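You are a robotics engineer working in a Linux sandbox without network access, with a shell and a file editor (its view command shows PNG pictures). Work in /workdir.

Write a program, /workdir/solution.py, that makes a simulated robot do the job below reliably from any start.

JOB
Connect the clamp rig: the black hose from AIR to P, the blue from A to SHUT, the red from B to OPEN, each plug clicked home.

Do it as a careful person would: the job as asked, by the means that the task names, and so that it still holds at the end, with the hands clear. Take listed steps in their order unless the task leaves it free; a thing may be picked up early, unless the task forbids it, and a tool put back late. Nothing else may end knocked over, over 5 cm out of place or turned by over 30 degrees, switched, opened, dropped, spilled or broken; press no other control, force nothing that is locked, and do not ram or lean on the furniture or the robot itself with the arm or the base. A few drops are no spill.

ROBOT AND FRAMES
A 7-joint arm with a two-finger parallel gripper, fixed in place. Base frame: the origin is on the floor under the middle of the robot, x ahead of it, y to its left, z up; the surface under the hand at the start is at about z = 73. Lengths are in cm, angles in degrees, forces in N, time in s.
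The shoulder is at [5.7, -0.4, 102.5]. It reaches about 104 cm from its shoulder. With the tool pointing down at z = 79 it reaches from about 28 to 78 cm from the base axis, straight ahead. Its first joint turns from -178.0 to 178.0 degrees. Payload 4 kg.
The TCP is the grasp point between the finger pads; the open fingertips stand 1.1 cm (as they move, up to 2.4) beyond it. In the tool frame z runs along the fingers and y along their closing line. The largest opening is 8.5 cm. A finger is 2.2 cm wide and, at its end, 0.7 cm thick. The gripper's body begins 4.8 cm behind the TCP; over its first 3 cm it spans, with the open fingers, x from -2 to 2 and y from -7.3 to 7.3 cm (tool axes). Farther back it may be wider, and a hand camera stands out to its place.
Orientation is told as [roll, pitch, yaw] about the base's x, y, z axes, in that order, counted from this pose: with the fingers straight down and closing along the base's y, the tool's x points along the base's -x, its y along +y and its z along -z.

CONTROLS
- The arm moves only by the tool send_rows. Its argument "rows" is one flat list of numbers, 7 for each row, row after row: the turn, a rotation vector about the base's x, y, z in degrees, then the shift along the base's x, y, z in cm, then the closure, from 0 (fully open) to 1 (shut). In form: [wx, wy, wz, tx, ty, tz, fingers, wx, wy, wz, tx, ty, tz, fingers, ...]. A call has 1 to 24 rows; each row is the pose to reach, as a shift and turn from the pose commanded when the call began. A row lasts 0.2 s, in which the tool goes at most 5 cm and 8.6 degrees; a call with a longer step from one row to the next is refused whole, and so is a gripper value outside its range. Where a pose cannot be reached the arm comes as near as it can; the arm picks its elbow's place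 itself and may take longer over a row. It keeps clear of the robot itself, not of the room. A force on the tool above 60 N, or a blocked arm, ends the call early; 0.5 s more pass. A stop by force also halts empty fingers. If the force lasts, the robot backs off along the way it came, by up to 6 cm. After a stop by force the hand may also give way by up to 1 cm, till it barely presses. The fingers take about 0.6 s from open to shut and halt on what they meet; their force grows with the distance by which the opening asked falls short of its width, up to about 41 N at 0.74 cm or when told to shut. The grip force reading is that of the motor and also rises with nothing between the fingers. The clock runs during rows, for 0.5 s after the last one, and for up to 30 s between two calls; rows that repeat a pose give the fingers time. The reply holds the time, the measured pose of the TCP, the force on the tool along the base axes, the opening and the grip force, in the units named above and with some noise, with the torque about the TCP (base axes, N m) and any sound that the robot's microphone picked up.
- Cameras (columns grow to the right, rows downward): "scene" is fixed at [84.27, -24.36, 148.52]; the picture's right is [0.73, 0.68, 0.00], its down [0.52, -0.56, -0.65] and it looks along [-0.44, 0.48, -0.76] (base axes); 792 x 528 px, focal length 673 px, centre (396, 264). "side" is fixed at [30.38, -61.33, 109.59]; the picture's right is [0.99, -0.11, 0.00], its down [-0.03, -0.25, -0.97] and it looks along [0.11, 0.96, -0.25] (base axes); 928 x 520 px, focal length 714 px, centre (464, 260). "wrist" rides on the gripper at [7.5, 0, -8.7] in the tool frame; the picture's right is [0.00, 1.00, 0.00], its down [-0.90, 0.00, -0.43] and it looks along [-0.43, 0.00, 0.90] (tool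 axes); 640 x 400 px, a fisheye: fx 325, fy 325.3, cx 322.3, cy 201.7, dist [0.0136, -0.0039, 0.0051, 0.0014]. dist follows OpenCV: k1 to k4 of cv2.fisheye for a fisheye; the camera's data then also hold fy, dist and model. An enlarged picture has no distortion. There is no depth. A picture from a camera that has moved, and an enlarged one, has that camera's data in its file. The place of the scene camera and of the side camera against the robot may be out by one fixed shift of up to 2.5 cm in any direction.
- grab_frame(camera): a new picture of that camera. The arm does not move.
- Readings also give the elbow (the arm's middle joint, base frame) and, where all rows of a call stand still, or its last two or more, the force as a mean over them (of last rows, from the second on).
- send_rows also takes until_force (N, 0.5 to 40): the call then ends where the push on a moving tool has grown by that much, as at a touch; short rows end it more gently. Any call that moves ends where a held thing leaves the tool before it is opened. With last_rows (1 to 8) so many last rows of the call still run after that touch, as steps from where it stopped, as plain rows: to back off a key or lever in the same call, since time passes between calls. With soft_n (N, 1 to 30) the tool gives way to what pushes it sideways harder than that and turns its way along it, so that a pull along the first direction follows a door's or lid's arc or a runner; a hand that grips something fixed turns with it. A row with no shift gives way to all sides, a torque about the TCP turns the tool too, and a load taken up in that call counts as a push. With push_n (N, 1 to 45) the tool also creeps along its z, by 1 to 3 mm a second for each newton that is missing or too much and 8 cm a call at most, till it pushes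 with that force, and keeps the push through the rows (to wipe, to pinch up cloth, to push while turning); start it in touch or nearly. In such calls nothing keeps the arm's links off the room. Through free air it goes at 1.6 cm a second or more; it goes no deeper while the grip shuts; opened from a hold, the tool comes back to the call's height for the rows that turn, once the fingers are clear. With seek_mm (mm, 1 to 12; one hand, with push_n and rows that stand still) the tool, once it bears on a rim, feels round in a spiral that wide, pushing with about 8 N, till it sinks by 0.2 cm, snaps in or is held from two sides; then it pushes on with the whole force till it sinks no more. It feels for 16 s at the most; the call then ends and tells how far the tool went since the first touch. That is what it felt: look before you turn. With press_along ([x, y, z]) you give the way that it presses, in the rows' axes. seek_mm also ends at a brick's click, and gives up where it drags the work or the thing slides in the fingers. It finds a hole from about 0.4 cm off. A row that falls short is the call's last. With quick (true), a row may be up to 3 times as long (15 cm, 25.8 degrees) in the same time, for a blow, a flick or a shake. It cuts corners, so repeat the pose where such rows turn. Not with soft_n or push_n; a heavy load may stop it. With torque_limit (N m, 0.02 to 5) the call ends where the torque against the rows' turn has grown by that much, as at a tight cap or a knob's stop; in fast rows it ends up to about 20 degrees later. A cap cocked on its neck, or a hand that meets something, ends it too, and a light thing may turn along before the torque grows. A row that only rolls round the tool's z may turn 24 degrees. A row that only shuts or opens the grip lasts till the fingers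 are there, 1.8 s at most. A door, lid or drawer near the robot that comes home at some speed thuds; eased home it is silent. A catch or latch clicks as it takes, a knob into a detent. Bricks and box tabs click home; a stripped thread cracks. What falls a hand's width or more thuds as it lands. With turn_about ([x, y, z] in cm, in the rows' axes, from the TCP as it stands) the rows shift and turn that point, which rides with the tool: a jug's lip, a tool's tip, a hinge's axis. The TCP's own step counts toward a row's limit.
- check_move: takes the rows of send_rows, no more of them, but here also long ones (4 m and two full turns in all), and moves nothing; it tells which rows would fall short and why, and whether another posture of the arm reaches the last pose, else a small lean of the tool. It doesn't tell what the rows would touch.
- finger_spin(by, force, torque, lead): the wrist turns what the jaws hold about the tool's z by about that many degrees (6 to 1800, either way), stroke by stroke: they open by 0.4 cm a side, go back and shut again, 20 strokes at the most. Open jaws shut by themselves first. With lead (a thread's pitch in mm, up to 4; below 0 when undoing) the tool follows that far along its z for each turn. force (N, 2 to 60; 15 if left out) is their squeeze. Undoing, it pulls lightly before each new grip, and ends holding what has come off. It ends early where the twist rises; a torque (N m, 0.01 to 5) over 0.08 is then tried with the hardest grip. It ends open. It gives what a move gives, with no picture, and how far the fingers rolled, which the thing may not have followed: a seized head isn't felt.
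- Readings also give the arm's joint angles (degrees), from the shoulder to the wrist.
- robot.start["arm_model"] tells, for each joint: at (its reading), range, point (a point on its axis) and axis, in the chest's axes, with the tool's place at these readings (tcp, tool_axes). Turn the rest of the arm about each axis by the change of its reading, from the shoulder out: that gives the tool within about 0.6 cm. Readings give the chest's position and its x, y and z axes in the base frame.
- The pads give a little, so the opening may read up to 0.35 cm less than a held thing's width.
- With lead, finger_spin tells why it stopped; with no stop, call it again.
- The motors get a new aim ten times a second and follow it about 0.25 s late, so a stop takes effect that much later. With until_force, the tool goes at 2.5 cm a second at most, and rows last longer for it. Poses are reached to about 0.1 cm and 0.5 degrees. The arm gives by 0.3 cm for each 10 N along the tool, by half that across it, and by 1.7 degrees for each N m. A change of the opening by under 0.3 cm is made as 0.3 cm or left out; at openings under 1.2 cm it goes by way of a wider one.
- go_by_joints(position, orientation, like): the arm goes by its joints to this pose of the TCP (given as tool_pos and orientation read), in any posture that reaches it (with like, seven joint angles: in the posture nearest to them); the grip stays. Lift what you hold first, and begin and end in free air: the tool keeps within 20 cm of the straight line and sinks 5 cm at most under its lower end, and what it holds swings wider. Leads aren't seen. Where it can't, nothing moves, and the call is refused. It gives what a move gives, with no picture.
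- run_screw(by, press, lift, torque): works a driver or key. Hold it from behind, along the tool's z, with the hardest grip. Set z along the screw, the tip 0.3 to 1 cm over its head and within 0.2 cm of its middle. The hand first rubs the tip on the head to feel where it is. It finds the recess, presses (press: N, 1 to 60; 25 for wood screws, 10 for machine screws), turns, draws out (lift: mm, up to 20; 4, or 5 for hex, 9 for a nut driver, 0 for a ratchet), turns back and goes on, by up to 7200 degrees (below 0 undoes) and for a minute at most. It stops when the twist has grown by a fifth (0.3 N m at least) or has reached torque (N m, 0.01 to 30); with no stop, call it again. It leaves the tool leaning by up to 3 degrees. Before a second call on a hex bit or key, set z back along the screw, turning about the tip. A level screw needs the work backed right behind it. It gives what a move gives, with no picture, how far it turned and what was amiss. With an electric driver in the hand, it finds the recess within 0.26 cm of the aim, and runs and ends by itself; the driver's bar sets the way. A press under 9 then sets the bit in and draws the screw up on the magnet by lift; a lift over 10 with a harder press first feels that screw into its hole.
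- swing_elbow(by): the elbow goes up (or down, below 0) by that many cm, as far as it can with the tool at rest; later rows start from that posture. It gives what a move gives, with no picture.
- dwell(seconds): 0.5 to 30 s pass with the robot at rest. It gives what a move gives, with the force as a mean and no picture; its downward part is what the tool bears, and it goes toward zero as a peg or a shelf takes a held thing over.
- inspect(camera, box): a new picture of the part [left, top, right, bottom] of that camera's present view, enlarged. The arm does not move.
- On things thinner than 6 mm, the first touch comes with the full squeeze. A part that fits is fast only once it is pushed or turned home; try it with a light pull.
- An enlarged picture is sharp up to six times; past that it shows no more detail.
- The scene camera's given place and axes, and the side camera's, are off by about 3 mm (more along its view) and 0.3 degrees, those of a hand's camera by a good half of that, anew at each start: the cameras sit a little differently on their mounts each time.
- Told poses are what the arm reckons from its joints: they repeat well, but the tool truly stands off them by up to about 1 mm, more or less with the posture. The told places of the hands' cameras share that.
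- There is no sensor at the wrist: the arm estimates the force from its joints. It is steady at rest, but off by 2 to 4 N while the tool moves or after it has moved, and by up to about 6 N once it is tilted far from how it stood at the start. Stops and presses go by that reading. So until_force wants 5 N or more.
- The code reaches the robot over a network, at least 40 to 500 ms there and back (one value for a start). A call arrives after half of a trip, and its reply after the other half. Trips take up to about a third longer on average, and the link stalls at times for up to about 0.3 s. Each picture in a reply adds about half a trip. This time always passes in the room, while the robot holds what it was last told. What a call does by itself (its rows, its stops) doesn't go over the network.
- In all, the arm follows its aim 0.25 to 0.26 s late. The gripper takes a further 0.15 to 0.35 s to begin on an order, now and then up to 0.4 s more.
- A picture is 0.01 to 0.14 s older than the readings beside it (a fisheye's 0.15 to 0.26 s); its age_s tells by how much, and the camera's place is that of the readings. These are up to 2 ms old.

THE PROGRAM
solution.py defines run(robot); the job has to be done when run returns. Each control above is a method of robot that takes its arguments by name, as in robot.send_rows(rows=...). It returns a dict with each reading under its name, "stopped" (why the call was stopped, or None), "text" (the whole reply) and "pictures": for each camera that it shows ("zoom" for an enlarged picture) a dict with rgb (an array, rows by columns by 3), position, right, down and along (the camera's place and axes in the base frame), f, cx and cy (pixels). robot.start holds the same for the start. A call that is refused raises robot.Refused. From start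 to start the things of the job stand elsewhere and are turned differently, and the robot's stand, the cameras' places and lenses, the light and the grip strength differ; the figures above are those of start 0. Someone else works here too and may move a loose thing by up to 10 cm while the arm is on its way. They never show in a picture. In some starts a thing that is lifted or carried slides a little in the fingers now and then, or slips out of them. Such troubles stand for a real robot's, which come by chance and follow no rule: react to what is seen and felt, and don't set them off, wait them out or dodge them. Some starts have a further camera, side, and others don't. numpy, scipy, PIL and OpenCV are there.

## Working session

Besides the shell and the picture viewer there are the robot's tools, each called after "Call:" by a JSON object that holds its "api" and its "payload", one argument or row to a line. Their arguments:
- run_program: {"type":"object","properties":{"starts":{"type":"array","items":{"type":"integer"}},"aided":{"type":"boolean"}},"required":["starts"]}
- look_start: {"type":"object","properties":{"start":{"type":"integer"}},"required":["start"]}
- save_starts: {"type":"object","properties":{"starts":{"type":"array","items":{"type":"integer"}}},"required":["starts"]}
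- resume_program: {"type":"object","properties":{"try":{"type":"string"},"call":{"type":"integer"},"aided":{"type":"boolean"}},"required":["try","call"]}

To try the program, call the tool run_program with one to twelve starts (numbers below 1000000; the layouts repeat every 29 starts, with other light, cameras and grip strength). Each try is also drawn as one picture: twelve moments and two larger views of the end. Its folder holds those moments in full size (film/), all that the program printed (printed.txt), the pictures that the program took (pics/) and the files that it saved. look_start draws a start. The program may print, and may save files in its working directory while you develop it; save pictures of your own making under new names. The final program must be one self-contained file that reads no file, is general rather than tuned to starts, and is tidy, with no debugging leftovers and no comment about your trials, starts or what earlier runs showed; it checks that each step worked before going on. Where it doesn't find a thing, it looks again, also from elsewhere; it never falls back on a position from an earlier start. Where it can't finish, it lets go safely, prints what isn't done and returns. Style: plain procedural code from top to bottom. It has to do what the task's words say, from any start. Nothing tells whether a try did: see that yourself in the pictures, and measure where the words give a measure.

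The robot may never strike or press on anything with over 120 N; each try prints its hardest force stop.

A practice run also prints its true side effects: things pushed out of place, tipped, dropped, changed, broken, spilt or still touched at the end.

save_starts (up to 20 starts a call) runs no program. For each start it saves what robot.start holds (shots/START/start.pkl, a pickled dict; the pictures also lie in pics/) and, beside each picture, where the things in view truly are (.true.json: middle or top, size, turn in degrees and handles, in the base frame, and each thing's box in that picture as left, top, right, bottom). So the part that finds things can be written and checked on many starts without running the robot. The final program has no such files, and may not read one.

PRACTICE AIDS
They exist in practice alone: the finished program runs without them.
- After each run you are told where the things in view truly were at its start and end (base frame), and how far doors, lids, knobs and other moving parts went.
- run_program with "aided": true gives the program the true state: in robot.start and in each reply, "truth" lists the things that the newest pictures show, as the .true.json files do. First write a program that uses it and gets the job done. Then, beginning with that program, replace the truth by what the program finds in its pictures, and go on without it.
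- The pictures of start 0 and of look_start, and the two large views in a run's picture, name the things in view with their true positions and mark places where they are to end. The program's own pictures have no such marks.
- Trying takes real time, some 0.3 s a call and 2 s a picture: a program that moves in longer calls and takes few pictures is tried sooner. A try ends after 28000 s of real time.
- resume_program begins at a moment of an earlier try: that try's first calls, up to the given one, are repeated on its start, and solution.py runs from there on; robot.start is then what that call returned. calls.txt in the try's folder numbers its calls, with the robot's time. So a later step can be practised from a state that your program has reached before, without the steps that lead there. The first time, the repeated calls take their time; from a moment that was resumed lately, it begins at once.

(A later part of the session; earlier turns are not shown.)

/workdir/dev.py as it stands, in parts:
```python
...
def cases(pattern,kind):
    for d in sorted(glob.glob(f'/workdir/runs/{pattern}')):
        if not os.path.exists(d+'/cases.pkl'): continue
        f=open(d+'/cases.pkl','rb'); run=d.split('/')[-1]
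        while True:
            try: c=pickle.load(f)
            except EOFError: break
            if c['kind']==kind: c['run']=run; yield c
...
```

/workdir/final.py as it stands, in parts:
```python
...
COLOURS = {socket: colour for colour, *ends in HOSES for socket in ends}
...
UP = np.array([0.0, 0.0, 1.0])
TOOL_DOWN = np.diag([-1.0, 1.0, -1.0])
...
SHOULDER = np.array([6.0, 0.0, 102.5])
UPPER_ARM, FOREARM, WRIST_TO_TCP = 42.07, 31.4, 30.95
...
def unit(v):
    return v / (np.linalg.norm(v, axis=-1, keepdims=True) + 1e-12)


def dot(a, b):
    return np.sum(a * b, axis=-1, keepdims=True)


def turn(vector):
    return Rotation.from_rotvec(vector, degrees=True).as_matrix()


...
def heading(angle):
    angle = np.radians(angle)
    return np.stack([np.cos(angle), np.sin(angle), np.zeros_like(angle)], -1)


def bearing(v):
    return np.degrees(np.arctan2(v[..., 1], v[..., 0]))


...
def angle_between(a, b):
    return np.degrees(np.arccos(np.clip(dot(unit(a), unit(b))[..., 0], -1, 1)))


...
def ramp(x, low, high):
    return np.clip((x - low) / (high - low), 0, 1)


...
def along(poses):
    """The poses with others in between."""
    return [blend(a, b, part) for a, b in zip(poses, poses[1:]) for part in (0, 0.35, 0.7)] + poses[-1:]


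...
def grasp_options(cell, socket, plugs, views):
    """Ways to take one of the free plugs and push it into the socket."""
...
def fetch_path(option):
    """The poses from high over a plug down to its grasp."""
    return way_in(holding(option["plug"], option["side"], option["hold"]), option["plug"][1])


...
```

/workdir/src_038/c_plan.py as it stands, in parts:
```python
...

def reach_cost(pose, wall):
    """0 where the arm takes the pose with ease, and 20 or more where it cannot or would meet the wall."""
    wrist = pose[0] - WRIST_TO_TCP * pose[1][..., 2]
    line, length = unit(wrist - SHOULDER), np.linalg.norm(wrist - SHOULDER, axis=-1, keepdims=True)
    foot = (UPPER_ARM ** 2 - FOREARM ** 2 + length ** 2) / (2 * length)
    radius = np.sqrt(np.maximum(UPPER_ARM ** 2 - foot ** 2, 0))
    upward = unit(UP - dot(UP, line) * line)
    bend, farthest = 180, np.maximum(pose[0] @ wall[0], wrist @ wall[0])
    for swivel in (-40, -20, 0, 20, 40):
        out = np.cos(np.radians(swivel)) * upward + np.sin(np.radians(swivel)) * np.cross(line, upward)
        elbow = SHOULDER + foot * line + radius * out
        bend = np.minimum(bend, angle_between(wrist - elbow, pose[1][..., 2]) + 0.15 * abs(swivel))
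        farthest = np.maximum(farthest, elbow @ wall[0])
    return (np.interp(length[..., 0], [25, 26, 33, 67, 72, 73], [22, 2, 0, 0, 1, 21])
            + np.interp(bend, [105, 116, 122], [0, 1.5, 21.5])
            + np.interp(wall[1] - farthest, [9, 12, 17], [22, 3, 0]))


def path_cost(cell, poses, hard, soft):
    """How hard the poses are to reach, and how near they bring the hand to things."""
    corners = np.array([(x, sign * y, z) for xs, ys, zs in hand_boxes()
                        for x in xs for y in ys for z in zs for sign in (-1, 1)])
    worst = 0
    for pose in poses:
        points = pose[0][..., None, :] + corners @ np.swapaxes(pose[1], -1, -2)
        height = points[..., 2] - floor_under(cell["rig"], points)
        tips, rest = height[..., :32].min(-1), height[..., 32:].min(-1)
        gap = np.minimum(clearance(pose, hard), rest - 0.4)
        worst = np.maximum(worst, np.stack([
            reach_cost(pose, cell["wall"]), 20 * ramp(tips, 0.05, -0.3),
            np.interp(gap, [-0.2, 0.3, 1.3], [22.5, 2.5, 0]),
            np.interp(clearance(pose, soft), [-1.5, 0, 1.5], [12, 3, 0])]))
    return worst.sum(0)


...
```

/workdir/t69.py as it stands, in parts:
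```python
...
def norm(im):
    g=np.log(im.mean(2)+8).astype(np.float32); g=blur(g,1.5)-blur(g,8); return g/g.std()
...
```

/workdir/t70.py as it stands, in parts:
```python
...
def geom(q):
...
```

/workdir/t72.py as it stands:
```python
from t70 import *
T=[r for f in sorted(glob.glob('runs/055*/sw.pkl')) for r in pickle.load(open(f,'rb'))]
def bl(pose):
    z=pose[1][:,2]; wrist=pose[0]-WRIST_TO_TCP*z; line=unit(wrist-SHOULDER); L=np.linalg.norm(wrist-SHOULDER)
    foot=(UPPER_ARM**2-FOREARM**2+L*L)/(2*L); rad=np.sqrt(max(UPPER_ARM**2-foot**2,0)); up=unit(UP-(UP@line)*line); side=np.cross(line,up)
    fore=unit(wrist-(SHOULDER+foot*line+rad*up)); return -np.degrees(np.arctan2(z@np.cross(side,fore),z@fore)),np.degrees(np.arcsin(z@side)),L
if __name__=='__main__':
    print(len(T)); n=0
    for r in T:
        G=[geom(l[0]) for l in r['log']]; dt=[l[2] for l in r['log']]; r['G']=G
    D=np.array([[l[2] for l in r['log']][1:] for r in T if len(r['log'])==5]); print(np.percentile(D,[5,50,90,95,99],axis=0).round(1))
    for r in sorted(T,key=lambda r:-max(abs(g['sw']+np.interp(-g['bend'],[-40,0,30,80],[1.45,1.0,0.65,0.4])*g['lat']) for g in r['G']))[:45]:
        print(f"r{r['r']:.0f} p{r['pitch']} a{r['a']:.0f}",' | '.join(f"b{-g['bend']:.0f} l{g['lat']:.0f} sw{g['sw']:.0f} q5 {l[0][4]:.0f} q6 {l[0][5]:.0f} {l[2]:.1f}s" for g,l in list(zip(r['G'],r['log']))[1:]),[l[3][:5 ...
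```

```bash
cd /workdir && python3 t72.py | cut -c1-260; ls runs | grep -E '^05[0-9]' | head -50; cat probe.py; ls *.py | tr '\n' ' '
```

```text
389
[[2.2 3.1 1.5 2. ]
 [2.5 3.4 1.6 2.2]
 [3.3 3.5 1.7 3.1]
 [3.5 3.6 1.7 3.3]
 [4.1 4.1 1.8 3.6]]
r42 p33 a-29 b-25 l60 sw-3 q5 104 q6 59 4.0s | b-42 l60 sw36 q5 111 q6 101 3.2s | b-26 l60 sw36 q5 104 q6 97 1.6s | b71 l0 sw61 q5 47 q6 90 2.7s []
r40 p63 a-58 b-1 l30 sw-4 q5 91 q6 25 3.2s | b-13 l30 sw66 q5 104 q6 96 3.4s | b-1 l30 sw65 q5 93 q6 94 1.6s | b68 l-0 sw81 q5 54 q6 100 1.9s []
r38 p57 a-45 b2 l39 sw-16 q5 85 q6 22 3.3s | b-12 l40 sw34 q5 100 q6 74 3.2s | b2 l40 sw31 q5 89 q6 70 1.6s | b68 l-0 sw58 q5 43 q6 86 2.3s []
r39 p57 a-47 b-4 l31 sw-0 q5 97 q6 30 3.4s | b-18 l31 sw41 q5 106 q6 73 3.1s | b-4 l31 sw37 q5 94 q6 66 1.6s | b67 l-0 sw62 q5 45 q6 88 2.2s []
r37 p51 a-31 b5 l49 sw-10 q5 85 q6 38 3.3s | b-12 l49 sw-6 q5 102 q6 43 3.2s | b4 l49 sw-6 q5 86 q6 42 1.6s | b68 l0 sw8 q5 6 q6 68 3.0s []
r39 p33 a-59 b28 l59 sw-16 q5 67 q6 47 3.1s | b19 l59 sw-23 q5 68 q6 38 3.3s | b28 l58 sw-30 q5 57 q6 34 1.6s | b68 l0 sw1 q5 -0 q6 68 2.6s []
r38 p39 a-42 b13 l55 sw-25 q5 73 q6 30 3.2s | b-0 l55 sw-32 q5 86 q6 22 3.4s | b13 l55 sw-26 q5 72 q6 30 1.6s | b68 l0 sw2 q5 1 q6 68 2.9s []
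r37 p33 a-60 b41 l53 sw-11 q5 57 q6 53 2.7s | b32 l53 sw-14 q5 59 q6 46 3.4s | b42 l53 sw-11 q5 56 q6 53 1.6s | b68 l-0 sw6 q5 4 q6 68 2.5s []
r40 p39 a-42 b3 l57 sw-36 q5 82 q6 21 3.4s | b-9 l57 sw-64 q5 71 q6 -8 3.8s | b2 l57 sw-51 q5 64 q6 6 1.6s | b69 l0 sw-0 q5 -1 q6 69 2.9s []
r36 p57 a-56 b17 l37 sw-12 q5 60 q6 29 2.7s | b4 l37 sw-23 q5 74 q6 14 3.2s | b17 l37 sw-12 q5 59 q6 28 1.6s | b67 l0 sw4 q5 3 q6 68 2.3s []
r43 p39 a-49 b-19 l54 sw-54 q5 -1 q6 -11 4.1s | b-26 l55 sw-55 q5 -8 q6 -13 3.2s | b-20 l55 sw-54 q5 -4 q6 -11 1.6s | b69 l0 sw-12 q5 -11 q6 70 2.6s []
r40 p57 a-56 b43 l35 sw-5 q5 40 q6 49 2.3s | b31 l35 sw-8 q5 44 q6 38 3.4s | b43 l35 sw-5 q5 40 q6 49 1.6s | b70 l0 sw3 q5 1 q6 70 2.0s []
r41 p57 a-59 b35 l36 sw-7 q5 44 q6 43 2.3s | b25 l36 sw-10 q5 48 q6 34 3.2s | b37 l36 sw-7 q5 43 q6 44 1.6s | b70 l0 sw2 q5 1 q6 70 2.0s []
r53 p51 a49 b38 l-48 sw14 q5 -50 q6 50 2.5s | b27 l-48 sw18 q5 -53 q6 41 3.2s | b38 l-48 sw14 q5 -49 q6 50 1.6s | b81 l-0 sw-6 q5 -7 q6 81 2.0s []
r37 p63 a-63 b16 l34 sw-12 q5 56 q6 25 2.5s | b3 l34 sw-27 q5 60 q6 6 3.2s | b16 l34 sw-15 q5 53 q6 23 1.5s | b67 l-0 sw3 q5 1 q6 67 2.2s []
r43 p51 a-16 b-19 l39 sw-61 q5 57 q6 -26 4.2s | b-36 l39 sw-70 q5 44 q6 -38 3.4s | b-19 l40 sw-61 q5 56 q6 -26 1.6s | b71 l0 sw5 q5 4 q6 71 3.8s []
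r40 p63 a-48 b39 l32 sw-5 q5 38 q6 46 2.3s | b27 l32 sw-8 q5 44 q6 35 3.4s | b40 l32 sw-4 q5 39 q6 46 1.6s | b70 l0 sw2 q5 1 q6 70 2.0s []
r56 p45 a23 b-33 l-32 sw55 q5 -23 q6 -28 3.4s | b-44 l-31 sw60 q5 -15 q6 -35 3.4s | b-32 l-32 sw55 q5 -23 q6 -28 1.6s | b81 l0 sw-4 q5 -5 q6 81 3.4s []
r42 p57 a-57 b39 l35 sw-7 q5 41 q6 46 2.3s | b29 l35 sw-10 q5 44 q6 36 3.2s | b40 l35 sw-7 q5 40 q6 46 1.6s | b71 l0 sw2 q5 1 q6 71 2.0s []
r41 p45 a-64 b7 l49 sw-31 q5 70 q6 19 3.6s | b-2 l50 sw-47 q5 52 q6 2 3.2s | b6 l50 sw-43 q5 44 q6 8 1.6s | b68 l0 sw-3 q5 -3 q6 68 2.4s []
r41 p63 a-14 b-4 l32 sw-37 q5 64 q6 -7 3.1s | b-22 l32 sw-54 q5 49 q6 -28 3.2s | b-5 l32 sw-38 q5 62 q6 -7 1.6s | b69 l-0 sw5 q5 3 q6 69 3.0s []
r45 p51 a24 b-24 l-35 sw57 q5 -40 q6 -26 3.4s | b-38 l-35 sw64 q5 -30 q6 -37 3.9s | b-25 l-36 sw57 q5 -38 q6 -26 1.6s | b71 l0 sw-3 q5 -4 q6 72 4.0s []
r55 p39 a62 b46 l-56 sw18 q5 -50 q6 56 2.6s | b38 l-56 sw20 q5 -51 q6 51 3.4s | b45 l-56 sw19 q5 -50 q6 55 1.5s | b82 l0 sw-3 q5 -5 q6 82 2.4s []
r53 p57 a47 b39 l-40 sw11 q5 -44 q6 47 2.4s | b29 l-40 sw14 q5 -46 q6 40 3.4s | b39 l-40 sw11 q5 -43 q6 47 1.6s | b81 l0 sw-5 q5 -6 q6 81 2.0s []
r51 p33 a-49 b-24 l63 sw-68 q5 26 q6 -5 3.2s | b-29 l62 sw-70 q5 20 q6 -4 4.0s | b-25 l62 sw-68 q5 23 q6 -5 1.6s | b74 l0 sw-3 q5 -4 q6 74 3.0s []
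r49 p33 a-43 b-29 l57 sw-66 q5 22 q6 -13 3.0s | b-37 l58 sw-68 q5 14 q6 -14 3.2s | b-30 l57 sw-65 q5 20 q6 -13 1.6s | b73 l0 sw-3 q5 -4 q6 73 2.8s []
r42 p63 a-50 b-6 l19 sw-26 q5 52 q6 -10 3.1s | b-19 l20 sw-37 q5 45 q6 -24 3.2s | b-8 l19 sw-27 q5 51 q6 -11 1.7s | b69 l0 sw8 q5 6 q6 69 3.1s []
r39 p45 a-46 b23 l52 sw-25 q5 56 q6 32 2.6s | b10 l52 sw-34 q5 60 q6 20 3.2s | b23 l52 sw-26 q5 56 q6 32 1.5s | b69 l0 sw3 q5 2 q6 69 2.4s []
r38 p57 a61 b43 l-38 sw9 q5 -42 q6 49 2.4s | b32 l-38 sw12 q5 -45 q6 40 3.1s | b43 l-38 sw10 q5 -42 q6 49 1.6s | b69 l-0 sw1 q5 0 q6 69 1.9s []
r44 p63 a47 b41 l-34 sw7 q5 -40 q6 48 2.2s | b29 l-34 sw11 q5 -44 q6 38 3.4s | b41 l-34 sw7 q5 -40 q6 48 1.5s | b72 l0 sw-2 q5 -2 q6 72 2.0s []
r40 p33 a-48 b-8 l60 sw-59 q5 1 q6 -4 4.8s | b-18 l60 sw-60 q5 -6 q6 -8 3.1s | b-10 l60 sw-59 q5 -1 q6 -6 1.6s | b69 l0 sw-13 q5 -11 q6 70 2.4s []
r39 p57 a-41 b20 l39 sw-17 q5 51 q6 27 2.5s | b6 l39 sw-28 q5 56 q6 11 3.4s | b19 l39 sw-18 q5 51 q6 27 1.6s | b69 l0 sw6 q5 4 q6 69 2.2s []
r52 p57 a51 b47 l-39 sw9 q5 -40 q6 54 2.2s | b38 l-39 sw12 q5 -42 q6 46 3.3s | b47 l-39 sw10 q5 -40 q6 54 1.6s | b81 l-0 sw-4 q5 -5 q6 81 1.9s []
r47 p45 a69 b52 l-50 sw14 q5 -46 q6 58 2.5s | b44 l-50 sw16 q5 -47 q6 52 4.2s | b52 l-50 sw15 q5 -46 q6 58 1.6s | b75 l-0 sw-1 q5 -2 q6 75 2.2s []
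r54 p39 a19 b-40 l-41 sw66 q5 -19 q6 -28 3.3s | b-53 l-40 sw71 q5 -10 q6 -34 3.4s | b-41 l-41 sw66 q5 -18 q6 -28 1.6s | b79 l0 sw-3 q5 -4 q6 79 3.3s []
r41 p57 a-20 b-7 l38 sw-46 q5 64 q6 -10 3.1s | b-24 l37 sw-59 q5 49 q6 -28 3.2s | b-7 l38 sw-46 q5 63 q6 -10 1.8s | b69 l-0 sw5 q5 3 q6 69 3.6s []
r48 p51 a67 b44 l-43 sw13 q5 -43 q6 51 2.3s | b36 l-43 sw15 q5 -45 q6 44 3.4s | b45 l-43 sw13 q5 -42 q6 52 1.8s | b74 l0 sw-1 q5 -2 q6 74 2.0s []
r38 p39 a56 b11 l-56 sw37 q5 -70 q6 22 3.3s | b-0 l-57 sw55 q5 -52 q6 3 3.6s | b10 l-56 sw51 q5 -45 q6 9 1.6s | b67 l0 sw6 q5 4 q6 68 2.6s []
r55 p33 a11 b-66 l-34 sw56 q5 7 q6 -48 3.6s | b-77 l-32 sw59 q5 14 q6 -54 3.4s | b-65 l-34 sw56 q5 6 q6 -48 1.6s | b79 l0 sw1 q5 -1 q6 79 3.4s []
r51 p33 a-43 b-17 l63 sw-65 q5 30 q6 1 3.0s | b-24 l63 sw-68 q5 24 q6 -1 3.1s | b-17 l63 sw-64 q5 28 q6 1 1.6s | b77 l0 sw-2 q5 -3 q6 77 2.8s []
r42 p57 a56 b34 l-35 sw10 q5 -42 q6 41 2.2s | b23 l-34 sw14 q5 -46 q6 31 3.4s | b35 l-34 sw10 q5 -41 q6 41 1.5s | b71 l-0 sw1 q5 -1 q6 71 2.0s []
r53 p57 a54 b48 l-38 sw10 q5 -38 q6 53 2.2s | b37 l-38 sw12 q5 -40 q6 45 3.4s | b47 l-37 sw10 q5 -38 q6 53 1.5s | b81 l-0 sw-4 q5 -5 q6 81 2.0s []
r46 p57 a-9 b-24 l-13 sw24 q5 -18 q6 -25 2.9s | b-41 l-12 sw28 q5 -14 q6 -42 3.2s | b-24 l-14 sw23 q5 -16 q6 -25 1.7s | b72 l0 sw-2 q5 -3 q6 72 3.3s []
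r42 p57 a-26 b-11 l25 sw-34 q5 46 q6 -14 3.1s | b-28 l25 sw-44 q5 36 q6 -31 3.4s | b-12 l24 sw-34 q5 42 q6 -15 1.6s | b69 l-0 sw6 q5 4 q6 70 3.0s []
r55 p39 a0 b-58 l-17 sw31 q5 1 q6 -54 3.5s | b-69 l-15 sw33 q5 4 q6 -64 3.2s | b-58 l-17 sw30 q5 1 q6 -54 1.6s | b79 l-0 sw-5 q5 -6 q6 79 3.4s []
050_start777450
051_start951283
052_start274301
054_start274301
055_start0
055_start11
055_start4
def run(robot):
    print({key: robot.start.get(key) for key in ("stopped", "heard", "tool_pos", "width", "force")})
body.py chk.py chk2.py chk3.py chk_end.py dev.py final.py final_039.py fk.py geo.py lib0.py lib1.py m.py mont.py probe.py probe_sw.py seq.py solution.py st.py t1.py t10.py t11.py t12.py t13.py t14.py t15.py t16.py t17.py t18.py t19.py t2.py t20.py t21.py t22.py t23.py t24.py t25.py t26.py t27.py t28.py t29.py t3.py t30.py t31.py t32.py t33.py t34.py t35.py t36.py t37.py t38.py t39.py t4.py t40.py t41.py t42.py t43.py t44.py t45.py t46.py t47.py t48.py t49.py t5.py t50.py t51.py t52.py t53.py t54.py t55.py t56.py t57.py t58.py t59.py t6.py t60.py t61.py t62.py t63.py t64.py t65.py t66.py t67.py t68.py t69.py t7.py t70.py t71.py t72.py t8.py t9.py 
```

```bash
cd /workdir && ls runs/052_start274301 runs/054_start274301; cat runs/054_start274301/printed.txt | cut -c1-300 | head -40; cat t71.py; cat t69.py; cat t68.py; cat lg.sh; cat chk_end.py; cat seq.py
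```

```text
runs/052_start274301:
calls.txt
film
film.png
pics
printed.txt
solution.py

runs/054_start274301:
calls.txt
film
film.png
printed.txt
solution.py
time_s: 398.9
tool_pos: [30.16, 35.61, 101.02]
orientation: [-0.1, -0.3, -166.9]
force: [-0.4, -1.9, 0.0]
mean force: [-0.17, -1.89, 0.24]
torque: [0.26, -0.22, 0.13]
width: 2.76
finger_force: 0.0
joint angles: [52.5, 18.8, -4.1, 90.5, 1.2, 70.9, -43.7]
elbow: [14.7, 10.4, 142.29]
joints allow a turn about the tool's z of: [140.0, -280.0]
chest position: [-0.01, 0.01, 102.48]
chest axes: [[1.0, 0.0, 0.0], [0.0, 1.0, 0.0], [0.0, 0.0, 1.0]]
['arm_model', 'chest axes', 'chest position', 'elbow', 'finger_force', 'force', 'joint angles', "joints allow a turn about the tool's z of", 'mean force', 'orientation', 'pictures', 'stopped', 'text', 'time_s', 'tool_pos', 'torque', 'width']
[ 17.13131368 -26.15039167  -1.55797591] [  0.2    0.9  -14.14]
every row is in reach
['every row is in reach', 'pictures', 'stopped', 'text']
None 399.7 [30.24, 35.74, 99.02] [53.9, 17.2, -4.0, 96.8, 3.4, 62.1, -46.2] [13.8, 9.7, 142.71]
None 400.5 [30.33, 35.88, 96.95] [55.5, 16.0, -3.7, 103.4, 6.1, 52.6, -49.6] [12.99, 9.19, 142.89]
None 401.2 [30.28, 36.01, 94.96] [57.7, 15.4, -2.9, 109.5, 9.8, 43.5, -54.2] [12.41, 9.2, 142.99]
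None 402.0 [30.37, 36.16, 93.02] [61.7, 15.5, -0.5, 115.3, 16.0, 34.4, -62.1] [11.8, 9.71, 142.99]
None 402.7 [30.35, 36.25, 90.92] [67.2, 16.5, 4.2, 121.3, 24.3, 24.7, -71.9] [11.08, 10.79, 142.8]
None 403.5 [30.41, 36.39, 88.92] [81.7, 19.0, 19.6, 127.0, 32.3, 13.8, -82.5] [8.6, 13.69, 142.2]
None 406.9 [30.42, 36.51, 86.86] [39.8, 27.6, -37.6, 130.2, 91.3, 34.9, -141.6] [21.11, 11.7, 139.99]
import pickle,numpy as np
rows=pickle.load(open('tmp/q.pkl','rb'))
B=np.array([(-r[3]['bend'],r[3]['lat'],r[3]['sw'],r[4],r[3]['L']) for r in rows])
print('max |swivel| (count) by bend rows / |lat| cols')
le=[0,5,10,15,20,30,45,90]; print(' '*10,le)
for lo,hi in zip([-90,-30,-15,0,10,20,30,45,60,80,100],[-30,-15,0,10,20,30,45,60,80,100,180]):
    print(f'{lo:4d}..{hi:4d}',*[(lambda m:f'{abs(B[m,2]).max():4.0f}({m.sum():3d})' if m.any() else '         ')((B[:,0]>=lo)&(B[:,0]<hi)&(abs(B[:,1])>=a)&(abs(B[:,1])<b)) for a,b in zip(le,le[1:])])
f=lambda r:print(r[0],r[1],[int(x) for x in r[2]],f"gap {r[4]:.0f} sw {r[3]['sw']:.0f} bend {-r[3]['bend']:.0f} lat {r[3]['lat']:.0f} L {r[3]['L']:.0f}")
print('least gaps'); [f(r) for r in sorted(rows,key=lambda r:r[4])[:10]]
print('largest swivels'); [f(r) for r in sorted(rows,key=lambda r:-abs(r[3]['sw']))[:40]]
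print('low bends'); [f(r) for r in rows if -r[3]['bend']<12 and r[0]>'034']
from dev import *
import re
seen={}
for d in sorted(glob.glob('runs/*'),reverse=True):
    s=int(d.split('start')[-1])
    if s in seen or not os.path.exists(d+'/log.txt'): continue
    m=re.search(r'measure \[\s*(\S+)\s+(\S+)\s+(\S+)\s+([-\d.]+)',open(d+'/log.txt').read())
    if m and len(glob.glob(d+'/pics/*.png'))>12: seen[s]=(d,np.array([float(x) for x in m.groups()]))
print(len(seen), len({s%29 for s in seen}))
xs,ys=np.arange(-13.5,13.5,0.07),np.arange(9.5,-9.5,-0.07)
grid=lattice(ys,xs,[1.0])[:,:,0][...,[1,0,2]]
ims={}
for s,(d,rig) in seen.items():
    run=d.split('/')[-1]; vs=[view_of(pk(run,k),30) for k in (5,6,7)]
    im=np.median([sample(v,v['rgb'],on_rig(rig,grid)) for v in vs],0); ims[s]=im
pickle.dump(ims,open('tmp/plates.pkl','wb'))
def norm(im):
    g=np.log(im.mean(2)+8).astype(np.float32); g=blur(g,1.5)-blur(g,8); return g/g.std()
N={s:norm(im) for s,im in ims.items()}; ref=np.median(list(N.values()),0)
cv2.imwrite('tmp/ref.png',cv2.resize(cv2.cvtColor(np.median(list(ims.values()),0).astype(np.uint8),cv2.COLOR_RGB2BGR),None,fx=2,fy=2))
by={}
for s in sorted(ims): by.setdefault(s%29,s)
tiles=[]
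for l in sorted(by):
    t=cv2.cvtColor(ims[by[l]].clip(0,255).astype(np.uint8),cv2.COLOR_RGB2BGR); t=cv2.resize(t,None,fx=0.8,fy=0.8,interpolation=cv2.INTER_AREA); cv2.putText(t,str(by[l]),(2,14),0,0.5,(0,0,255),1); tiles.append(t)
tiles+= [0*tiles[0]]*(30-len(tiles))
cv2.imwrite('tmp/a.png',np.vstack([np.hstack(tiles[i:i+5]) for i in range(0,30,5)]))
from dev import *
import re
walls={}; rows={}
for d in sorted(glob.glob('runs/*')):
    s=int(d.split('start')[-1]); f=d+'/pics/000_wrist.json'
    if not os.path.exists(f) or not os.path.exists(d+'/log.txt'): continue
    j=json.load(open(f)); eye=np.array(j['position']); tcp=eye-TOOL_DOWN@MOUNT[0]
    L=open(d+'/log.txt').read(); w=re.findall(r'wall \((\S+), (\S+)\)',L); r=re.search(r'measure \[\s*(\S+)\s+(\S+)',L)
    if w and r: rows[s]=(tcp,np.array([(float(a),float(b)) for a,b in w]),np.array([float(r.group(1)),float(r.group(2)),73]))
out=[]
for s,(tcp,w,rig) in rows.items():
    n,dist=heading(w[0,0]),w[0,1]
    out.append((dist-tcp@n,s,tcp,w[0],rig))
out.sort(key=lambda o:o[0]); print(len(out))
for gap,s,tcp,w,rig in out[:30]:
    o=bearing(rig-SHOULDER); places=[within_reach(at_height(rig+l*heading(o+90),HIGH_Z),30,62) for l in (-16,16)]
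    p=min(places,key=lambda p:span(p,tcp)); n=heading(w[0])
    print(s,s%29,f'gap {gap:.0f} start b{bearing(tcp-SHOULDER):.0f} r{span(tcp,SHOULDER):.0f} z{tcp[2]:.0f} wall {w} rig b{o:.0f} r{span(rig,SHOULDER):.0f} first place gap {w[1]-p@n:.0f} dist {span(p,tcp):.0f}; after 15: {w[1]-(tcp+unit(p-tcp)*min(15,np.linalg.norm(p-tcp)))@n:.0f}; to rig 15: {w[1]-(tcp+15*heading(bearing(rig-tcp)))@n:.0f}')
print('first-place gaps')
g=[]
for gap,s,tcp,w,rig in out:
    o=bearing(rig-SHOULDER); places=[within_reach(at_height(rig+a*heading(o)+l*heading(o+90),HIGH_Z),30,62) for a,l in ((0,-16),(8.8,0),(0,16))]
    g.append((min(w[1]-p@heading(w[0]) for p in places),s,w))
g.sort(key=lambda x:x[0]); print([(round(a),s,tuple(w)) for a,s,w in g[:12]])
#!/bin/bash
# lg.sh RUNPATTERN : only the unusual lines
for d in /workdir/runs/$1; do echo "## $(basename $d) $(tail -1 $d/log.txt | cut -c1-16)"; grep -E "STOP|REFUSED|HEARD|take False|push False|connect .* False|relocate|reseat|put_down| NO;|line_up None|CHECK" $d/log.txt | sed -e 's/check_rig (array([^)]*), /rig /' -e 's/stopped in row//' -e 's/the force on the tool changed by as much as was asked; the commanded pos/force/' | cut -c1-${2:-200}; done
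from dev import *
def check(s,rig,black,blue,red):
    rig=np.array([rig[0],rig[1],73,rig[2]]); worst=0; dz=0
    for (colour,*ends),plugs in zip(HOSES,(black,blue,red)):
        for e in ends:
            top=on_rig(rig,SOCKETS[e]); p=min(np.array(plugs),key=lambda p:span(p,top)); worst=max(worst,span(p,top)); dz=max(dz,abs(p[2]-top[2]-1.08))
    print(s,f'worst xy {worst:.2f} worst z {dz:.2f}')
if __name__=='__main__':
  check(1000,(47.5,-.9,-70),[(43.4,8.2,80.1),(41.9,0,80.1)],[(43.5,-4.6,80.1),(51.1,4.6,80.7)],[(45.1,-9.1,80.1),(54.1,-3.9,80.7)])
  check(1001,(50.3,-10.2,-66),[(45.6,-1.4,80.1),(44.6,-9.7,80.1)],[(46.5,-14.1,80.1),(53.4,-4.5,80.7)],[(48.5,-18.5,80.1),(57,-12.7,80.7)])
  check(1002,(47.6,-4.4,-93),[(42.8,-1.4,80.1),(47.4,5.6,80.1)],[(42.6,-6.2,80.1),(53.1,-.7,80.7)],[(42.3,-11,80.1),(52.6,-9.7,80.7)])
  check(1003,(44.3,-2.6,-63),[(39.1,5.9,80.1),(38.6,-2.5,80.1)],[(47.1,3.3,80.7),(40.9,-6.8,80.1)],[(51.2,-4.7,80.7),(43.1,-11,80.1)])
  check(1004,(50.8,5,-75),[(47.4,14.4,80.1),(45.3,6.3,80.1)],[(46.5,1.7,80.1),(54.8,10.2,80.7)],[(47.8,-2.9,80.1),(57.1,1.5,80.7)])
  check(1005,(56,20.1,-51),[(50.4,19,80.1),(49.1,27.3,80.1)],[(53.5,15.3,80.1),(57.5,26.5,80.7)],[(63.2,19.5,80.7),(56.5,11.6,80.1)])
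  check(1006,(49.5,-5.6,-85),[(47.8,4.2,80.1),(44.3,-3.4,80.1)],[(44.7,-8.2,80.1),(54.3,-1.2,80.7)],[(45.1,-13,80.1),(55.1,-10.1,80.7)])
  check(1007,(61.6,22.3,-58),[(55.6,30.4,80.1),(55.9,22,80.1)],[(58.4,17.9,80.1),(63.9,28.5,80.7)],[(61,13.8,80.1),(68.6,20.8,80.7)])
  check(1008,(47.4,5.2,-101),[(43,8.9,80.1),(48.5,15.2,80.1)],[(42.1,4.1,80.1),(53.2,8.1,80.7)],[(41.2,-.5,80.1),(51.5,-.7,80.7)])
  check(1009,(55.1,-13.7,-74),[(49.6,-12.5,80.1),(51.5,-4.3,80.1)],[(51,-17.1,80.1),(59,-8.4,80.7)],[(52.3,-21.7,80.1),(61.6,-17,80.7)])
  check(1010,(52.8,.9,-78),[(47.3,2.6,80.1),(50,10.5,80.1)],[(48.3,-2.1,80.1),(57.1,5.9,80.7)],[(49.3,-6.8,80.1),(58.9,-2.9,80.7)])
  check(1011,(56.5,-9.7,-82),[(51.2,-7.7,80.1),(54.3,.1,80.1)],[(51.9,-12.4,80.1),(61.1,-5,80.7)],[(52.6,-17.2,80.1),(62.4,-13.9,80.7)])
import sys,glob
short={'grab_frame':'G','go_by_joints':'J','send_rows':'.','inspect':'i','check_move':'c'}
for f in sorted(glob.glob(f'runs/{sys.argv[1]}/calls.txt')):
    print(f.split('/')[1],''.join(short.get(l.split()[-1],'?') for l in open(f)))
```

```bash
cd /workdir && cp -r src src_039 2>/dev/null; python3 - <<'P'
p='src/c_plan.py'; s=open(p).read()
a=s.index('def reach_cost'); b=s.index('def path_cost')
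new='''def elbow_place(wrist, swivel):
    """Where the elbow is when it is swung by this angle from its highest place, for the wrist at this place."""
    line, length = unit(wrist - SHOULDER), np.linalg.norm(wrist - SHOULDER, axis=-1, keepdims=True)
    foot = (UPPER_ARM ** 2 - FOREARM ** 2 + length ** 2) / (2 * length)
    radius = np.sqrt(np.maximum(UPPER_ARM ** 2 - foot ** 2, 0))
    aside, swivel = unit(np.cross(line, UP)), np.radians(swivel)
    return SHOULDER + foot * line + radius * (np.cos(swivel) * np.cross(aside, line) + np.sin(swivel) * aside)


def elbow_swing(wrist, fingers):
    """How far the arm may swing its elbow: farther where the wrist is straight or bent back, and leans aside."""
    forearm, aside = unit(wrist - elbow_place(wrist, 0)), unit(np.cross(wrist - SHOULDER, UP))
    bend = np.degrees(np.arctan2(dot(fingers, np.cross(forearm, aside)), dot(fingers, forearm)))
    return 40 + 45 * ramp(bend, 25, 12) * ramp(abs(dot(fingers, aside)), 0.08, 0.25)


def reach_cost(pose, wall):
    """0 where the arm takes the pose with ease, and 20 or more where it cannot or would meet the wall."""
    fingers = pose[1][..., 2]
    wrist = pose[0] - WRIST_TO_TCP * fingers
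    bend, swing = 180, elbow_swing(wrist, fingers)
    farthest = np.maximum(pose[0] @ wall[0], wrist @ wall[0])
    for part in (-1, -0.5, 0, 0.5, 1):
        bend = np.minimum(bend, angle_between(wrist - elbow_place(wrist, 40 * part), fingers) + 6 * abs(part))
        farthest = np.maximum(farthest, elbow_place(wrist, swing * part) @ wall[0])
    return (np.interp(np.linalg.norm(wrist - SHOULDER, axis=-1), [25, 26, 33, 67, 72, 73], [22, 2, 0, 0, 1, 21])
            + np.interp(bend, [105, 116, 122], [0, 1.5, 21.5])
            + np.interp(wall[1] - farthest, [9, 12, 17], [22, 3, 0]))


'''
open(p,'w').write(s[:a]+new+s[b:])
P
cat > t73.py <<'P'
from dev import *
import re, dev
from t72 import bl, geom, T
old={}
exec(compile(''.join(open(f).read() for f in sorted(glob.glob('/workdir/src_039/[a-y]_*.py'))),'old','exec'),old)
if __name__=='__main__':
    rng=np.random.default_rng(0)
    P=np.array([45,0,85.])+rng.normal(size=(500,3))*10; R=turn(rng.normal(size=(500,3))*30)@TOOL_DOWN
    print('no-wall diff',abs(reach_cost((P,R),(UP,np.inf))-old['reach_cost']((P,R),(UP,np.inf))).max())
    # does the swing cover what the arm did?
    worst=[]
    for r in T:
        G=[geom(l[0]) for l in r['log']][1:4]
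        sw=max(float(elbow_swing(g['wrist'],unit(g['tcp']-g['wrist']))[0]) for g in G)
        worst.append((max(abs(g['sw']) for g in G)-sw,sw))
    W=np.array(worst); print(np.sort(W[:,0])[::-1][:15].round(0), (W[:,1]>45).mean())
    for q in ([122.6,59.8,94.6,132.9,-89.6,51.3,31.5],[39.8,27.6,-37.6,130.2,91.3,34.9,-141.6]):
        g=geom(q); print({k:np.round(v,1) for k,v in g.items()}, elbow_swing(g['wrist'],unit(g['tcp']-g['wrist'])), elbow_place(g['wrist'],g['sw']))
P
python3 t73.py; nproc
```

```text
no-wall diff 6.963318810448982e-13
[ -5.  -9.  -9. -10. -10. -10. -11. -11. -11. -11. -12. -12. -13. -13. -13.] 0.8097686375321337
{'elbow': array([-12.7,  31.5, 123.1]), 'tcp': array([30.4, 36.5, 86.9]), 'sw': np.float64(-68.1), 'bend': np.float64(-0.6), 'lat': np.float64(17.5), 'L': np.float64(31.9), 'wrist': array([ 16.9,  27.9, 113.4])} [85.] [-12.68576354  31.57054747 123.09193223]
{'elbow': array([ 21.1,  11.7, 139.9]), 'tcp': array([30.4, 36.5, 86.8]), 'sw': np.float64(18.4), 'bend': np.float64(-0.4), 'lat': np.float64(17.8), 'L': np.float64(31.9), 'wrist': array([ 16.9,  27.9, 113.3])} [85.] [ 21.15166585  11.81420413 139.92641451]
2
```

```bash
cd /workdir && cat > t74.py <<'P'
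from t73 import *
def gap_of(cell,o):
    g=99
    for p in along(fetch_path(o)):
        z=p[1][:,2]; w=p[0]-WRIST_TO_TCP*z; s=elbow_swing(w,z)
        g=min(g,min(cell['wall'][1]-elbow_place(w,s*k)@cell['wall'][0] for k in (-1,-.5,0,.5,1)))
    return g
n=0
for pat in sys.argv[1].split(','):
  for d in sorted(glob.glob('runs/'+pat)):
    if not os.path.exists(d+'/log.txt'): continue
    run=d.split('/')[-1]; L=open(d+'/log.txt').read().split('\n')
    finds=list(cases(run,'find')); k=-1; wall=(UP,np.inf)
    for l in L:
        m=re.search(r'wall \((\S+), (\S+)\)',l)
        if m: wall=(heading(float(m.group(1))),float(m.group(2)))
        if '] find ' in l:
            k+=1
            if k>=len(finds): break
            c=finds[k]
            if not c['found'] or wall[1]-SHOULDER@wall[0]>60: continue
            cell={'rig':c['rig'],'seated':c['seated'],'wall':wall,'failed':[]}
            socket=[s for s in COLOURS if s not in c['seated']][0]; n+=1
            a=old['grasp_options'](cell,socket,c['found'],[]); 
            if not a: continue
            oa=min(a,key=lambda o:o['cost']); g=gap_of(cell,oa)
            if g<17:
                b=grasp_options(cell,socket,c['found'],[]); ob=min(b,key=lambda o:o['cost'],default=None)
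                print(run,int(run.split('start')[1])%29,socket,f"wall {bearing(wall[0]):.0f} {wall[1]:.0f} old {oa['cost']:.1f} gap {g:.0f} new",ob and f"{ob['cost']:.1f} gap {gap_of(cell,ob):.0f}",flush=True)
print(n)
P
ls runs | cut -c1-3 | sort | uniq -c | tr '\n' ' '; (timeout 550 python3 t74.py "03[4-8]*" > tmp/o1.txt &  timeout 550 python3 t74.py "03[0-3]*" > tmp/o2.txt; wait); cat tmp/o1.txt tmp/o2.txt
```

```text
      1 003       1 004       1 005       1 006       1 007       1 008       1 009       1 010       1 011       1 012       2 013       2 014       6 015      12 016       1 017       1 018      12 019       1 020      12 021       1 022       1 023       4 024      12 025       4 026      12 027       1 028       8 029      12 030      12 031      12 032      12 033      12 034      12 035      12 036      12 038      12 039       1 040       1 041      12 042      12 043       1 044       1 045       1 046       1 047       1 048       1 049       1 050       1 051       1 052       1 054       3 055 034_start416 10 AIR wall 90 49 old 5.8 gap 8 new None
034_start422 16 AIR wall 88 54 old 5.7 gap 12 new 7.4 gap 13
034_start432 26 AIR wall 90 58 old 6.5 gap 17 new 6.7 gap 17
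034_start432 26 AIR wall 90 58 old 6.1 gap 16 new 6.4 gap 16
034_start436 1 AIR wall 136 32 old 2.8 gap 15 new 3.9 gap 15
035_start469 5 AIR wall 135 33 old 3.6 gap 12 new 6.5 gap 12
035_start469 5 B wall 135 34 old 4.8 gap 17 new 4.8 gap 17
035_start470 6 AIR wall 136 33 old 3.2 gap 10 new 6.5 gap 14
035_start473 9 AIR wall 90 53 old 7.3 gap 11 new 10.2 gap 13
035_start483 19 B wall 135 38 old 8.5 gap 3 new None
036_start485 21 AIR wall 136 32 old 4.1 gap 16 new 4.1 gap 16
036_start485 21 B wall 135 33 old 4.4 gap 17 new 4.4 gap 17
036_start491 27 AIR wall 90 53 old 3.4 gap 12 new 6.3 gap 12
036_start498 5 AIR wall 135 34 old 3.7 gap 12 new 5.1 gap 15
036_start498 5 B wall 134 34 old 4.9 gap 16 new 4.9 gap 16
036_start512 19 B wall 135 38 old 5.5 gap 14 new 5.5 gap 14
036_start541 19 P wall 133 40 old 1.8 gap 9 new 2.2 gap 33
036_start541 19 SHUT wall 134 40 old 4.0 gap 10 new 5.3 gap 18
036_start541 19 B wall 136 38 old 4.4 gap 10 new None
038_start237 5 AIR wall 135 33 old 3.5 gap 12 new 6.2 gap 12
038_start237 5 P wall 135 33 old 0.8 gap 17 new 1.0 gap 34
038_start237 5 B wall 134 34 old 5.0 gap 16 new 5.0 gap 16
038_start253 21 AIR wall 136 32 old 5.7 gap 16 new 5.7 gap 16
030_start233 1 AIR wall 136 32 old 2.8 gap 15 new 3.8 gap 15
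030_start233 1 B wall 136 31 old 5.3 gap 16 new 5.3 gap 16
030_start237 5 AIR wall 134 34 old 3.4 gap 13 new 5.8 gap 13
030_start237 5 B wall 136 32 old 5.4 gap 16 new 5.4 gap 16
030_start238 6 AIR wall 134 35 old 3.2 gap 11 new 5.0 gap 17
030_start240 8 AIR wall 92 56 old 10.0 gap 14 new 11.5 gap 14
030_start241 9 AIR wall 90 54 old 7.2 gap 11 new 11.2 gap 12
030_start242 10 AIR wall 90 49 old 5.6 gap 8 new None
031_start248 16 AIR wall 87 56 old 5.5 gap 14 new 6.2 gap 15
031_start251 19 B wall 132 41 old 3.5 gap 13 new 4.2 gap 15
031_start253 21 AIR wall 136 32 old 5.6 gap 16 new 5.7 gap 16
032_start291 1 AIR wall 138 30 old 2.8 gap 14 new 4.3 gap 14
032_start291 1 B wall 136 32 old 4.8 gap 17 new 4.8 gap 17
032_start295 5 AIR wall 135 33 old 4.5 gap 12 new 5.6 gap 14
032_start295 5 B wall 137 31 old 5.9 gap 15 new 5.9 gap 15
032_start296 6 AIR wall 134 33 old 3.2 gap 10 new 9.6 gap 12
032_start296 6 B wall 135 32 old 4.0 gap 17 new 4.0 gap 17
032_start298 8 AIR wall 90 58 old 12.3 gap 16 new 12.6 gap 16
032_start309 19 B wall 134 40 old 6.8 gap 12 new 6.8 gap 12
032_start313 23 AIR wall 88 50 old 3.6 gap 11 new 11.5 gap 20
032_start313 23 AIR wall 88 50 old 3.6 gap 10 new None
032_start316 26 AIR wall 92 57 old 6.3 gap 15 new 7.0 gap 17
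162
```

```bash
cd /workdir && cat > t75.py <<'P'
from t72 import *
rows=[]
for r in T:
    G=[geom(l[0]) for l in r['log']][1:4]
    if len(G)<3: continue
    g=G[1]; b=-g['bend']; lat=g['lat']
    if b<15 and abs(lat)>5:
        nat=max(-np.sign(lat)*x['sw'] for x in G); esc=max(np.sign(lat)*x['sw'] for x in G)
        rows.append((min(x['L'] for x in G),b,lat,nat,esc,r['r']))
R=np.array(rows)
for lo,hi in zip([20,28,31,34,37,40,45,50,55],[28,31,34,37,40,45,50,55,80]):
    m=(R[:,0]>=lo)&(R[:,0]<hi)
    if m.any(): print(lo,hi,m.sum(),'max natural',R[m,3].max().round(),'escapes',np.sort(R[m,4])[::-1][:6].round())
print('natural side vs lat (bend<15)')
for lo,hi in zip([5,10,15,20,25,30,40,50],[10,15,20,25,30,40,50,70]):
    m=(abs(R[:,2])>=lo)&(abs(R[:,2])<hi)
    if m.any(): print(lo,hi,m.sum(),np.sort(R[m,3])[::-1][:6].round())
print(R[R[:,4]>0].round())
P
python3 t75.py; cat probe_sw.py | tail -60
```

```text
20 28 48 max natural 74.0 escapes [ 41.  34.  -6. -15. -15. -16.]
28 31 70 max natural 75.0 escapes [ 66.  36.  -5. -10. -12. -12.]
31 34 46 max natural 74.0 escapes [ -4.  -5.  -8.  -9. -11. -11.]
34 37 58 max natural 76.0 escapes [ -5.  -6. -10. -10. -11. -16.]
37 40 39 max natural 68.0 escapes [ -5. -14. -14. -15. -16. -16.]
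40 45 27 max natural 51.0 escapes [-12. -14. -14. -15. -16. -16.]
45 50 2 max natural 42.0 escapes [-13. -38.]
natural side vs lat (bend<15)
5 10 15 [22. 21. 19. 18. 16. 13.]
10 15 21 [33. 32. 28. 28. 25. 24.]
15 20 19 [37. 34. 34. 33. 31. 31.]
20 25 38 [44. 41. 40. 39. 39. 37.]
25 30 35 [46. 45. 43. 41. 40. 40.]
30 40 77 [70. 67. 64. 61. 60. 59.]
40 50 39 [76. 71. 71. 68. 68. 65.]
50 70 46 [75. 75. 74. 74. 73. 71.]
[[ 28. -13.  30.   4.  66.  40.]
 [ 26. -18.  31.   0.  41.  39.]
 [ 28. -42.  60.   3.  36.  42.]
 [ 28. -12.  40.  16.  34.  38.]]


def run(robot):
    import pickle
    cell = new_cell(robot); rng = np.random.default_rng(int(abs(robot.start["tool_pos"][0]) * 100)); out = []
    travel(cell, (at_height(SHOULDER + 45 * heading(-60), HIGH_Z), upright_tool(-240)), 180)
    for k in range(170):
        r, pitch, a = rng.uniform(36, 56), rng.choice([33, 39, 45, 51, 57, 63, 63, 57]), rng.uniform(-70, 70)
        b = -65.0
        plug = at_height(SHOULDER + r * heading(b), 76.0), unit(heading(b + a) + rng.uniform(0, 0.15) * UP)
        side = unit(UP + rng.uniform(-0.3, 0.3) * heading(b + a + 90))
        high, near, grasp = way_in(holding(plug, side, pad_hold(pitch, 0.5)), plug[1])
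        cost = max(reach_cost(p, cell["wall"]) for p in along([high, near, grasp]))
        if cost > 6 or not by_joints(cell, high, winding(high)) or not in_reach(cell, [near, grasp]):
            continue
        row = dict(r=r, pitch=pitch, a=a, poses=[high, near, grasp], cost=cost, log=[])
        def keep(t): 
            rep = cell["reply"]; row["log"].append((rep["joint angles"], rep["elbow"], rep["time_s"] - t, rep["stopped"], "leant" in rep["text"]))
        keep(0)
        for poses, kw in (([near], dict(step=3.0, rest=2)), ([grasp], dict(step=0.5, rest=0)), ([near], dict(step=1.5, rest=0)), ([high], dict(step=3.0))):
            t = cell["reply"]["time_s"]; ok = move(cell, poses, **kw); keep(t)
            if not ok: rise(cell); break
        out.append(row)
    pickle.dump(out, open("sw.pkl", "wb")); print(len(out))
```

```bash
cd /workdir && python3 - <<'P'
p='src/c_plan.py'; s=open(p).read()
a=s.index('def elbow_swing'); b=s.index('def path_cost')
new='''def elbow_swings(wrist, fingers):
    """Angles by which the arm may swing its elbow.

    A wrist that is straight or bent back, and leans aside, draws the elbow far out: near the shoulder, either way.
    """
    forearm, aside = unit(wrist - elbow_place(wrist, 0)), unit(np.cross(wrist - SHOULDER, UP))
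    bend = np.degrees(np.arctan2(dot(fingers, np.cross(forearm, aside)), dot(fingers, forearm)))
    lean = np.degrees(np.arcsin(dot(fingers, aside))) * ramp(bend, 25, 12)
    wild = 85 * ramp(abs(lean), 3, 15) * ramp(np.linalg.norm(wrist - SHOULDER, axis=-1, keepdims=True), 38, 34)
    return np.linspace(-np.maximum(wild, np.clip(2 * lean, 40, 80)), np.maximum(wild, np.clip(-2 * lean, 40, 80)), 5)


def reach_cost(pose, wall):
    """0 where the arm takes the pose with ease, and 20 or more where it cannot or would meet the wall."""
    fingers = pose[1][..., 2]
    wrist = pose[0] - WRIST_TO_TCP * fingers
    bend = np.min([angle_between(wrist - elbow_place(wrist, swing), fingers) + 0.15 * abs(swing)
                   for swing in (-40, -20, 0, 20, 40)], 0)
    parts = [pose[0], wrist] + [elbow_place(wrist, swing) for swing in elbow_swings(wrist, fingers)]
    return (np.interp(np.linalg.norm(wrist - SHOULDER, axis=-1), [25, 26, 33, 67, 72, 73], [22, 2, 0, 0, 1, 21])
            + np.interp(bend, [105, 116, 122], [0, 1.5, 21.5])
            + np.interp(wall[1] - np.max([part @ wall[0] for part in parts], 0), [9, 12, 17], [22, 3, 0]))


'''
open(p,'w').write(s[:a]+new+s[b:])
s=open('t73.py').read()
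s=s.replace("""        sw=max(float(elbow_swing(g['wrist'],unit(g['tcp']-g['wrist']))[0]) for g in G)
        worst.append((max(abs(g['sw']) for g in G)-sw,sw))""","""        S=np.array([elbow_swings(g['wrist'],unit(g['tcp']-g['wrist'])) for g in G]); sw=abs(S).max()
        worst.append((max(max(g['sw']-S.max(),S.min()-g['sw']) for g in G),sw))""").replace("elbow_swing(g['wrist'],unit(g['tcp']-g['wrist'])), e","elbow_swings(g['wrist'],unit(g['tcp']-g['wrist'])).ravel(), e")
open('t73.py','w').write(s)
s=open('t74.py').read()
s=s.replace("s=elbow_swing(w,z)","S=elbow_swings(w,z)").replace("elbow_place(w,s*k)@cell['wall'][0] for k in (-1,-.5,0,.5,1)","elbow_place(w,s)@cell['wall'][0] for s in S")
open('t74.py','w').write(s)
P
python3 t73.py; (timeout 550 python3 t74.py "03[4-8]*" > tmp/o1.txt &  timeout 550 python3 t74.py "03[0-3]*" > tmp/o2.txt; wait); cat tmp/o1.txt tmp/o2.txt
```

```text
no-wall diff 6.963318810448982e-13
[  9.  -2.  -4.  -7.  -7.  -7.  -8.  -9.  -9.  -9. -10. -10. -10. -11. -11.] 0.7095115681233933
{'elbow': array([-12.7,  31.5, 123.1]), 'tcp': array([30.4, 36.5, 86.9]), 'sw': np.float64(-68.1), 'bend': np.float64(-0.6), 'lat': np.float64(17.5), 'L': np.float64(31.9), 'wrist': array([ 16.9,  27.9, 113.4])} [-85.  -42.5   0.   42.5  85. ] [-12.68576354  31.57054747 123.09193223]
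{'elbow': array([ 21.1,  11.7, 139.9]), 'tcp': array([30.4, 36.5, 86.8]), 'sw': np.float64(18.4), 'bend': np.float64(-0.4), 'lat': np.float64(17.8), 'L': np.float64(31.9), 'wrist': array([ 16.9,  27.9, 113.3])} [-85.  -42.5   0.   42.5  85. ] [ 21.15166585  11.81420413 139.92641451]
034_start416 10 AIR wall 90 49 old 5.8 gap 8 new None
034_start422 16 AIR wall 88 54 old 5.7 gap 12 new 7.4 gap 13
034_start432 26 AIR wall 90 58 old 6.5 gap 17 new 6.7 gap 17
034_start432 26 AIR wall 90 58 old 6.1 gap 16 new 6.4 gap 16
035_start469 5 AIR wall 135 33 old 3.6 gap 16 new 4.2 gap 16
035_start469 5 B wall 135 34 old 4.8 gap 17 new 4.8 gap 17
035_start470 6 AIR wall 136 33 old 3.2 gap 12 new 5.8 gap 15
035_start473 9 AIR wall 90 53 old 7.3 gap 11 new 10.2 gap 13
035_start483 19 B wall 135 38 old 8.5 gap 11 new 11.5 gap 11
036_start485 21 AIR wall 136 32 old 4.1 gap 16 new 4.1 gap 16
036_start485 21 B wall 135 33 old 4.4 gap 17 new 4.4 gap 17
036_start498 5 AIR wall 135 34 old 3.7 gap 13 new 4.2 gap 16
036_start498 5 B wall 134 34 old 4.9 gap 16 new 4.9 gap 16
036_start512 19 B wall 135 38 old 5.5 gap 14 new 5.5 gap 14
036_start541 19 P wall 133 40 old 1.8 gap 10 new 2.2 gap 33
036_start541 19 SHUT wall 134 40 old 4.0 gap 10 new 4.7 gap 19
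036_start541 19 B wall 136 38 old 4.4 gap 16 new 4.4 gap 16
038_start237 5 AIR wall 135 33 old 3.5 gap 16 new 3.9 gap 16
038_start237 5 P wall 135 33 old 0.8 gap 17 new 1.0 gap 34
038_start237 5 B wall 134 34 old 5.0 gap 16 new 5.0 gap 16
038_start253 21 AIR wall 136 32 old 5.7 gap 16 new 5.7 gap 16
038_start253 21 B wall 135 34 old 4.9 gap 17 new 4.9 gap 17
038_start429 23 AIR wall 88 50 old 2.8 gap 12 new 3.5 gap 19
038_start485 21 AIR wall 134 34 old 4.4 gap 17 new 4.4 gap 17
038_start485 21 B wall 135 33 old 5.1 gap 17 new 5.1 gap 17
030_start233 1 B wall 136 31 old 5.3 gap 16 new 5.3 gap 16
030_start237 5 B wall 136 32 old 5.4 gap 16 new 5.4 gap 16
030_start238 6 AIR wall 134 35 old 3.2 gap 12 new 4.5 gap 17
030_start240 8 AIR wall 92 56 old 10.0 gap 14 new 11.5 gap 14
030_start241 9 AIR wall 90 54 old 7.2 gap 11 new 11.2 gap 12
030_start242 10 AIR wall 90 49 old 5.6 gap 8 new None
031_start248 16 AIR wall 87 56 old 5.5 gap 14 new 6.1 gap 15
031_start253 21 AIR wall 136 32 old 5.6 gap 16 new 5.6 gap 16
032_start291 1 B wall 136 32 old 4.8 gap 17 new 4.8 gap 17
032_start295 5 AIR wall 135 33 old 4.5 gap 16 new 5.2 gap 16
032_start295 5 B wall 137 31 old 5.9 gap 15 new 5.9 gap 15
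032_start296 6 B wall 135 32 old 4.0 gap 17 new 4.0 gap 17
032_start298 8 AIR wall 90 58 old 12.3 gap 16 new 12.6 gap 16
032_start309 19 B wall 134 40 old 6.8 gap 12 new 6.8 gap 12
032_start313 23 AIR wall 88 50 old 3.6 gap 14 new 5.1 gap 14
032_start313 23 AIR wall 88 50 old 3.6 gap 13 new 6.3 gap 13
032_start316 26 AIR wall 92 57 old 6.3 gap 15 new 7.0 gap 17
162
```

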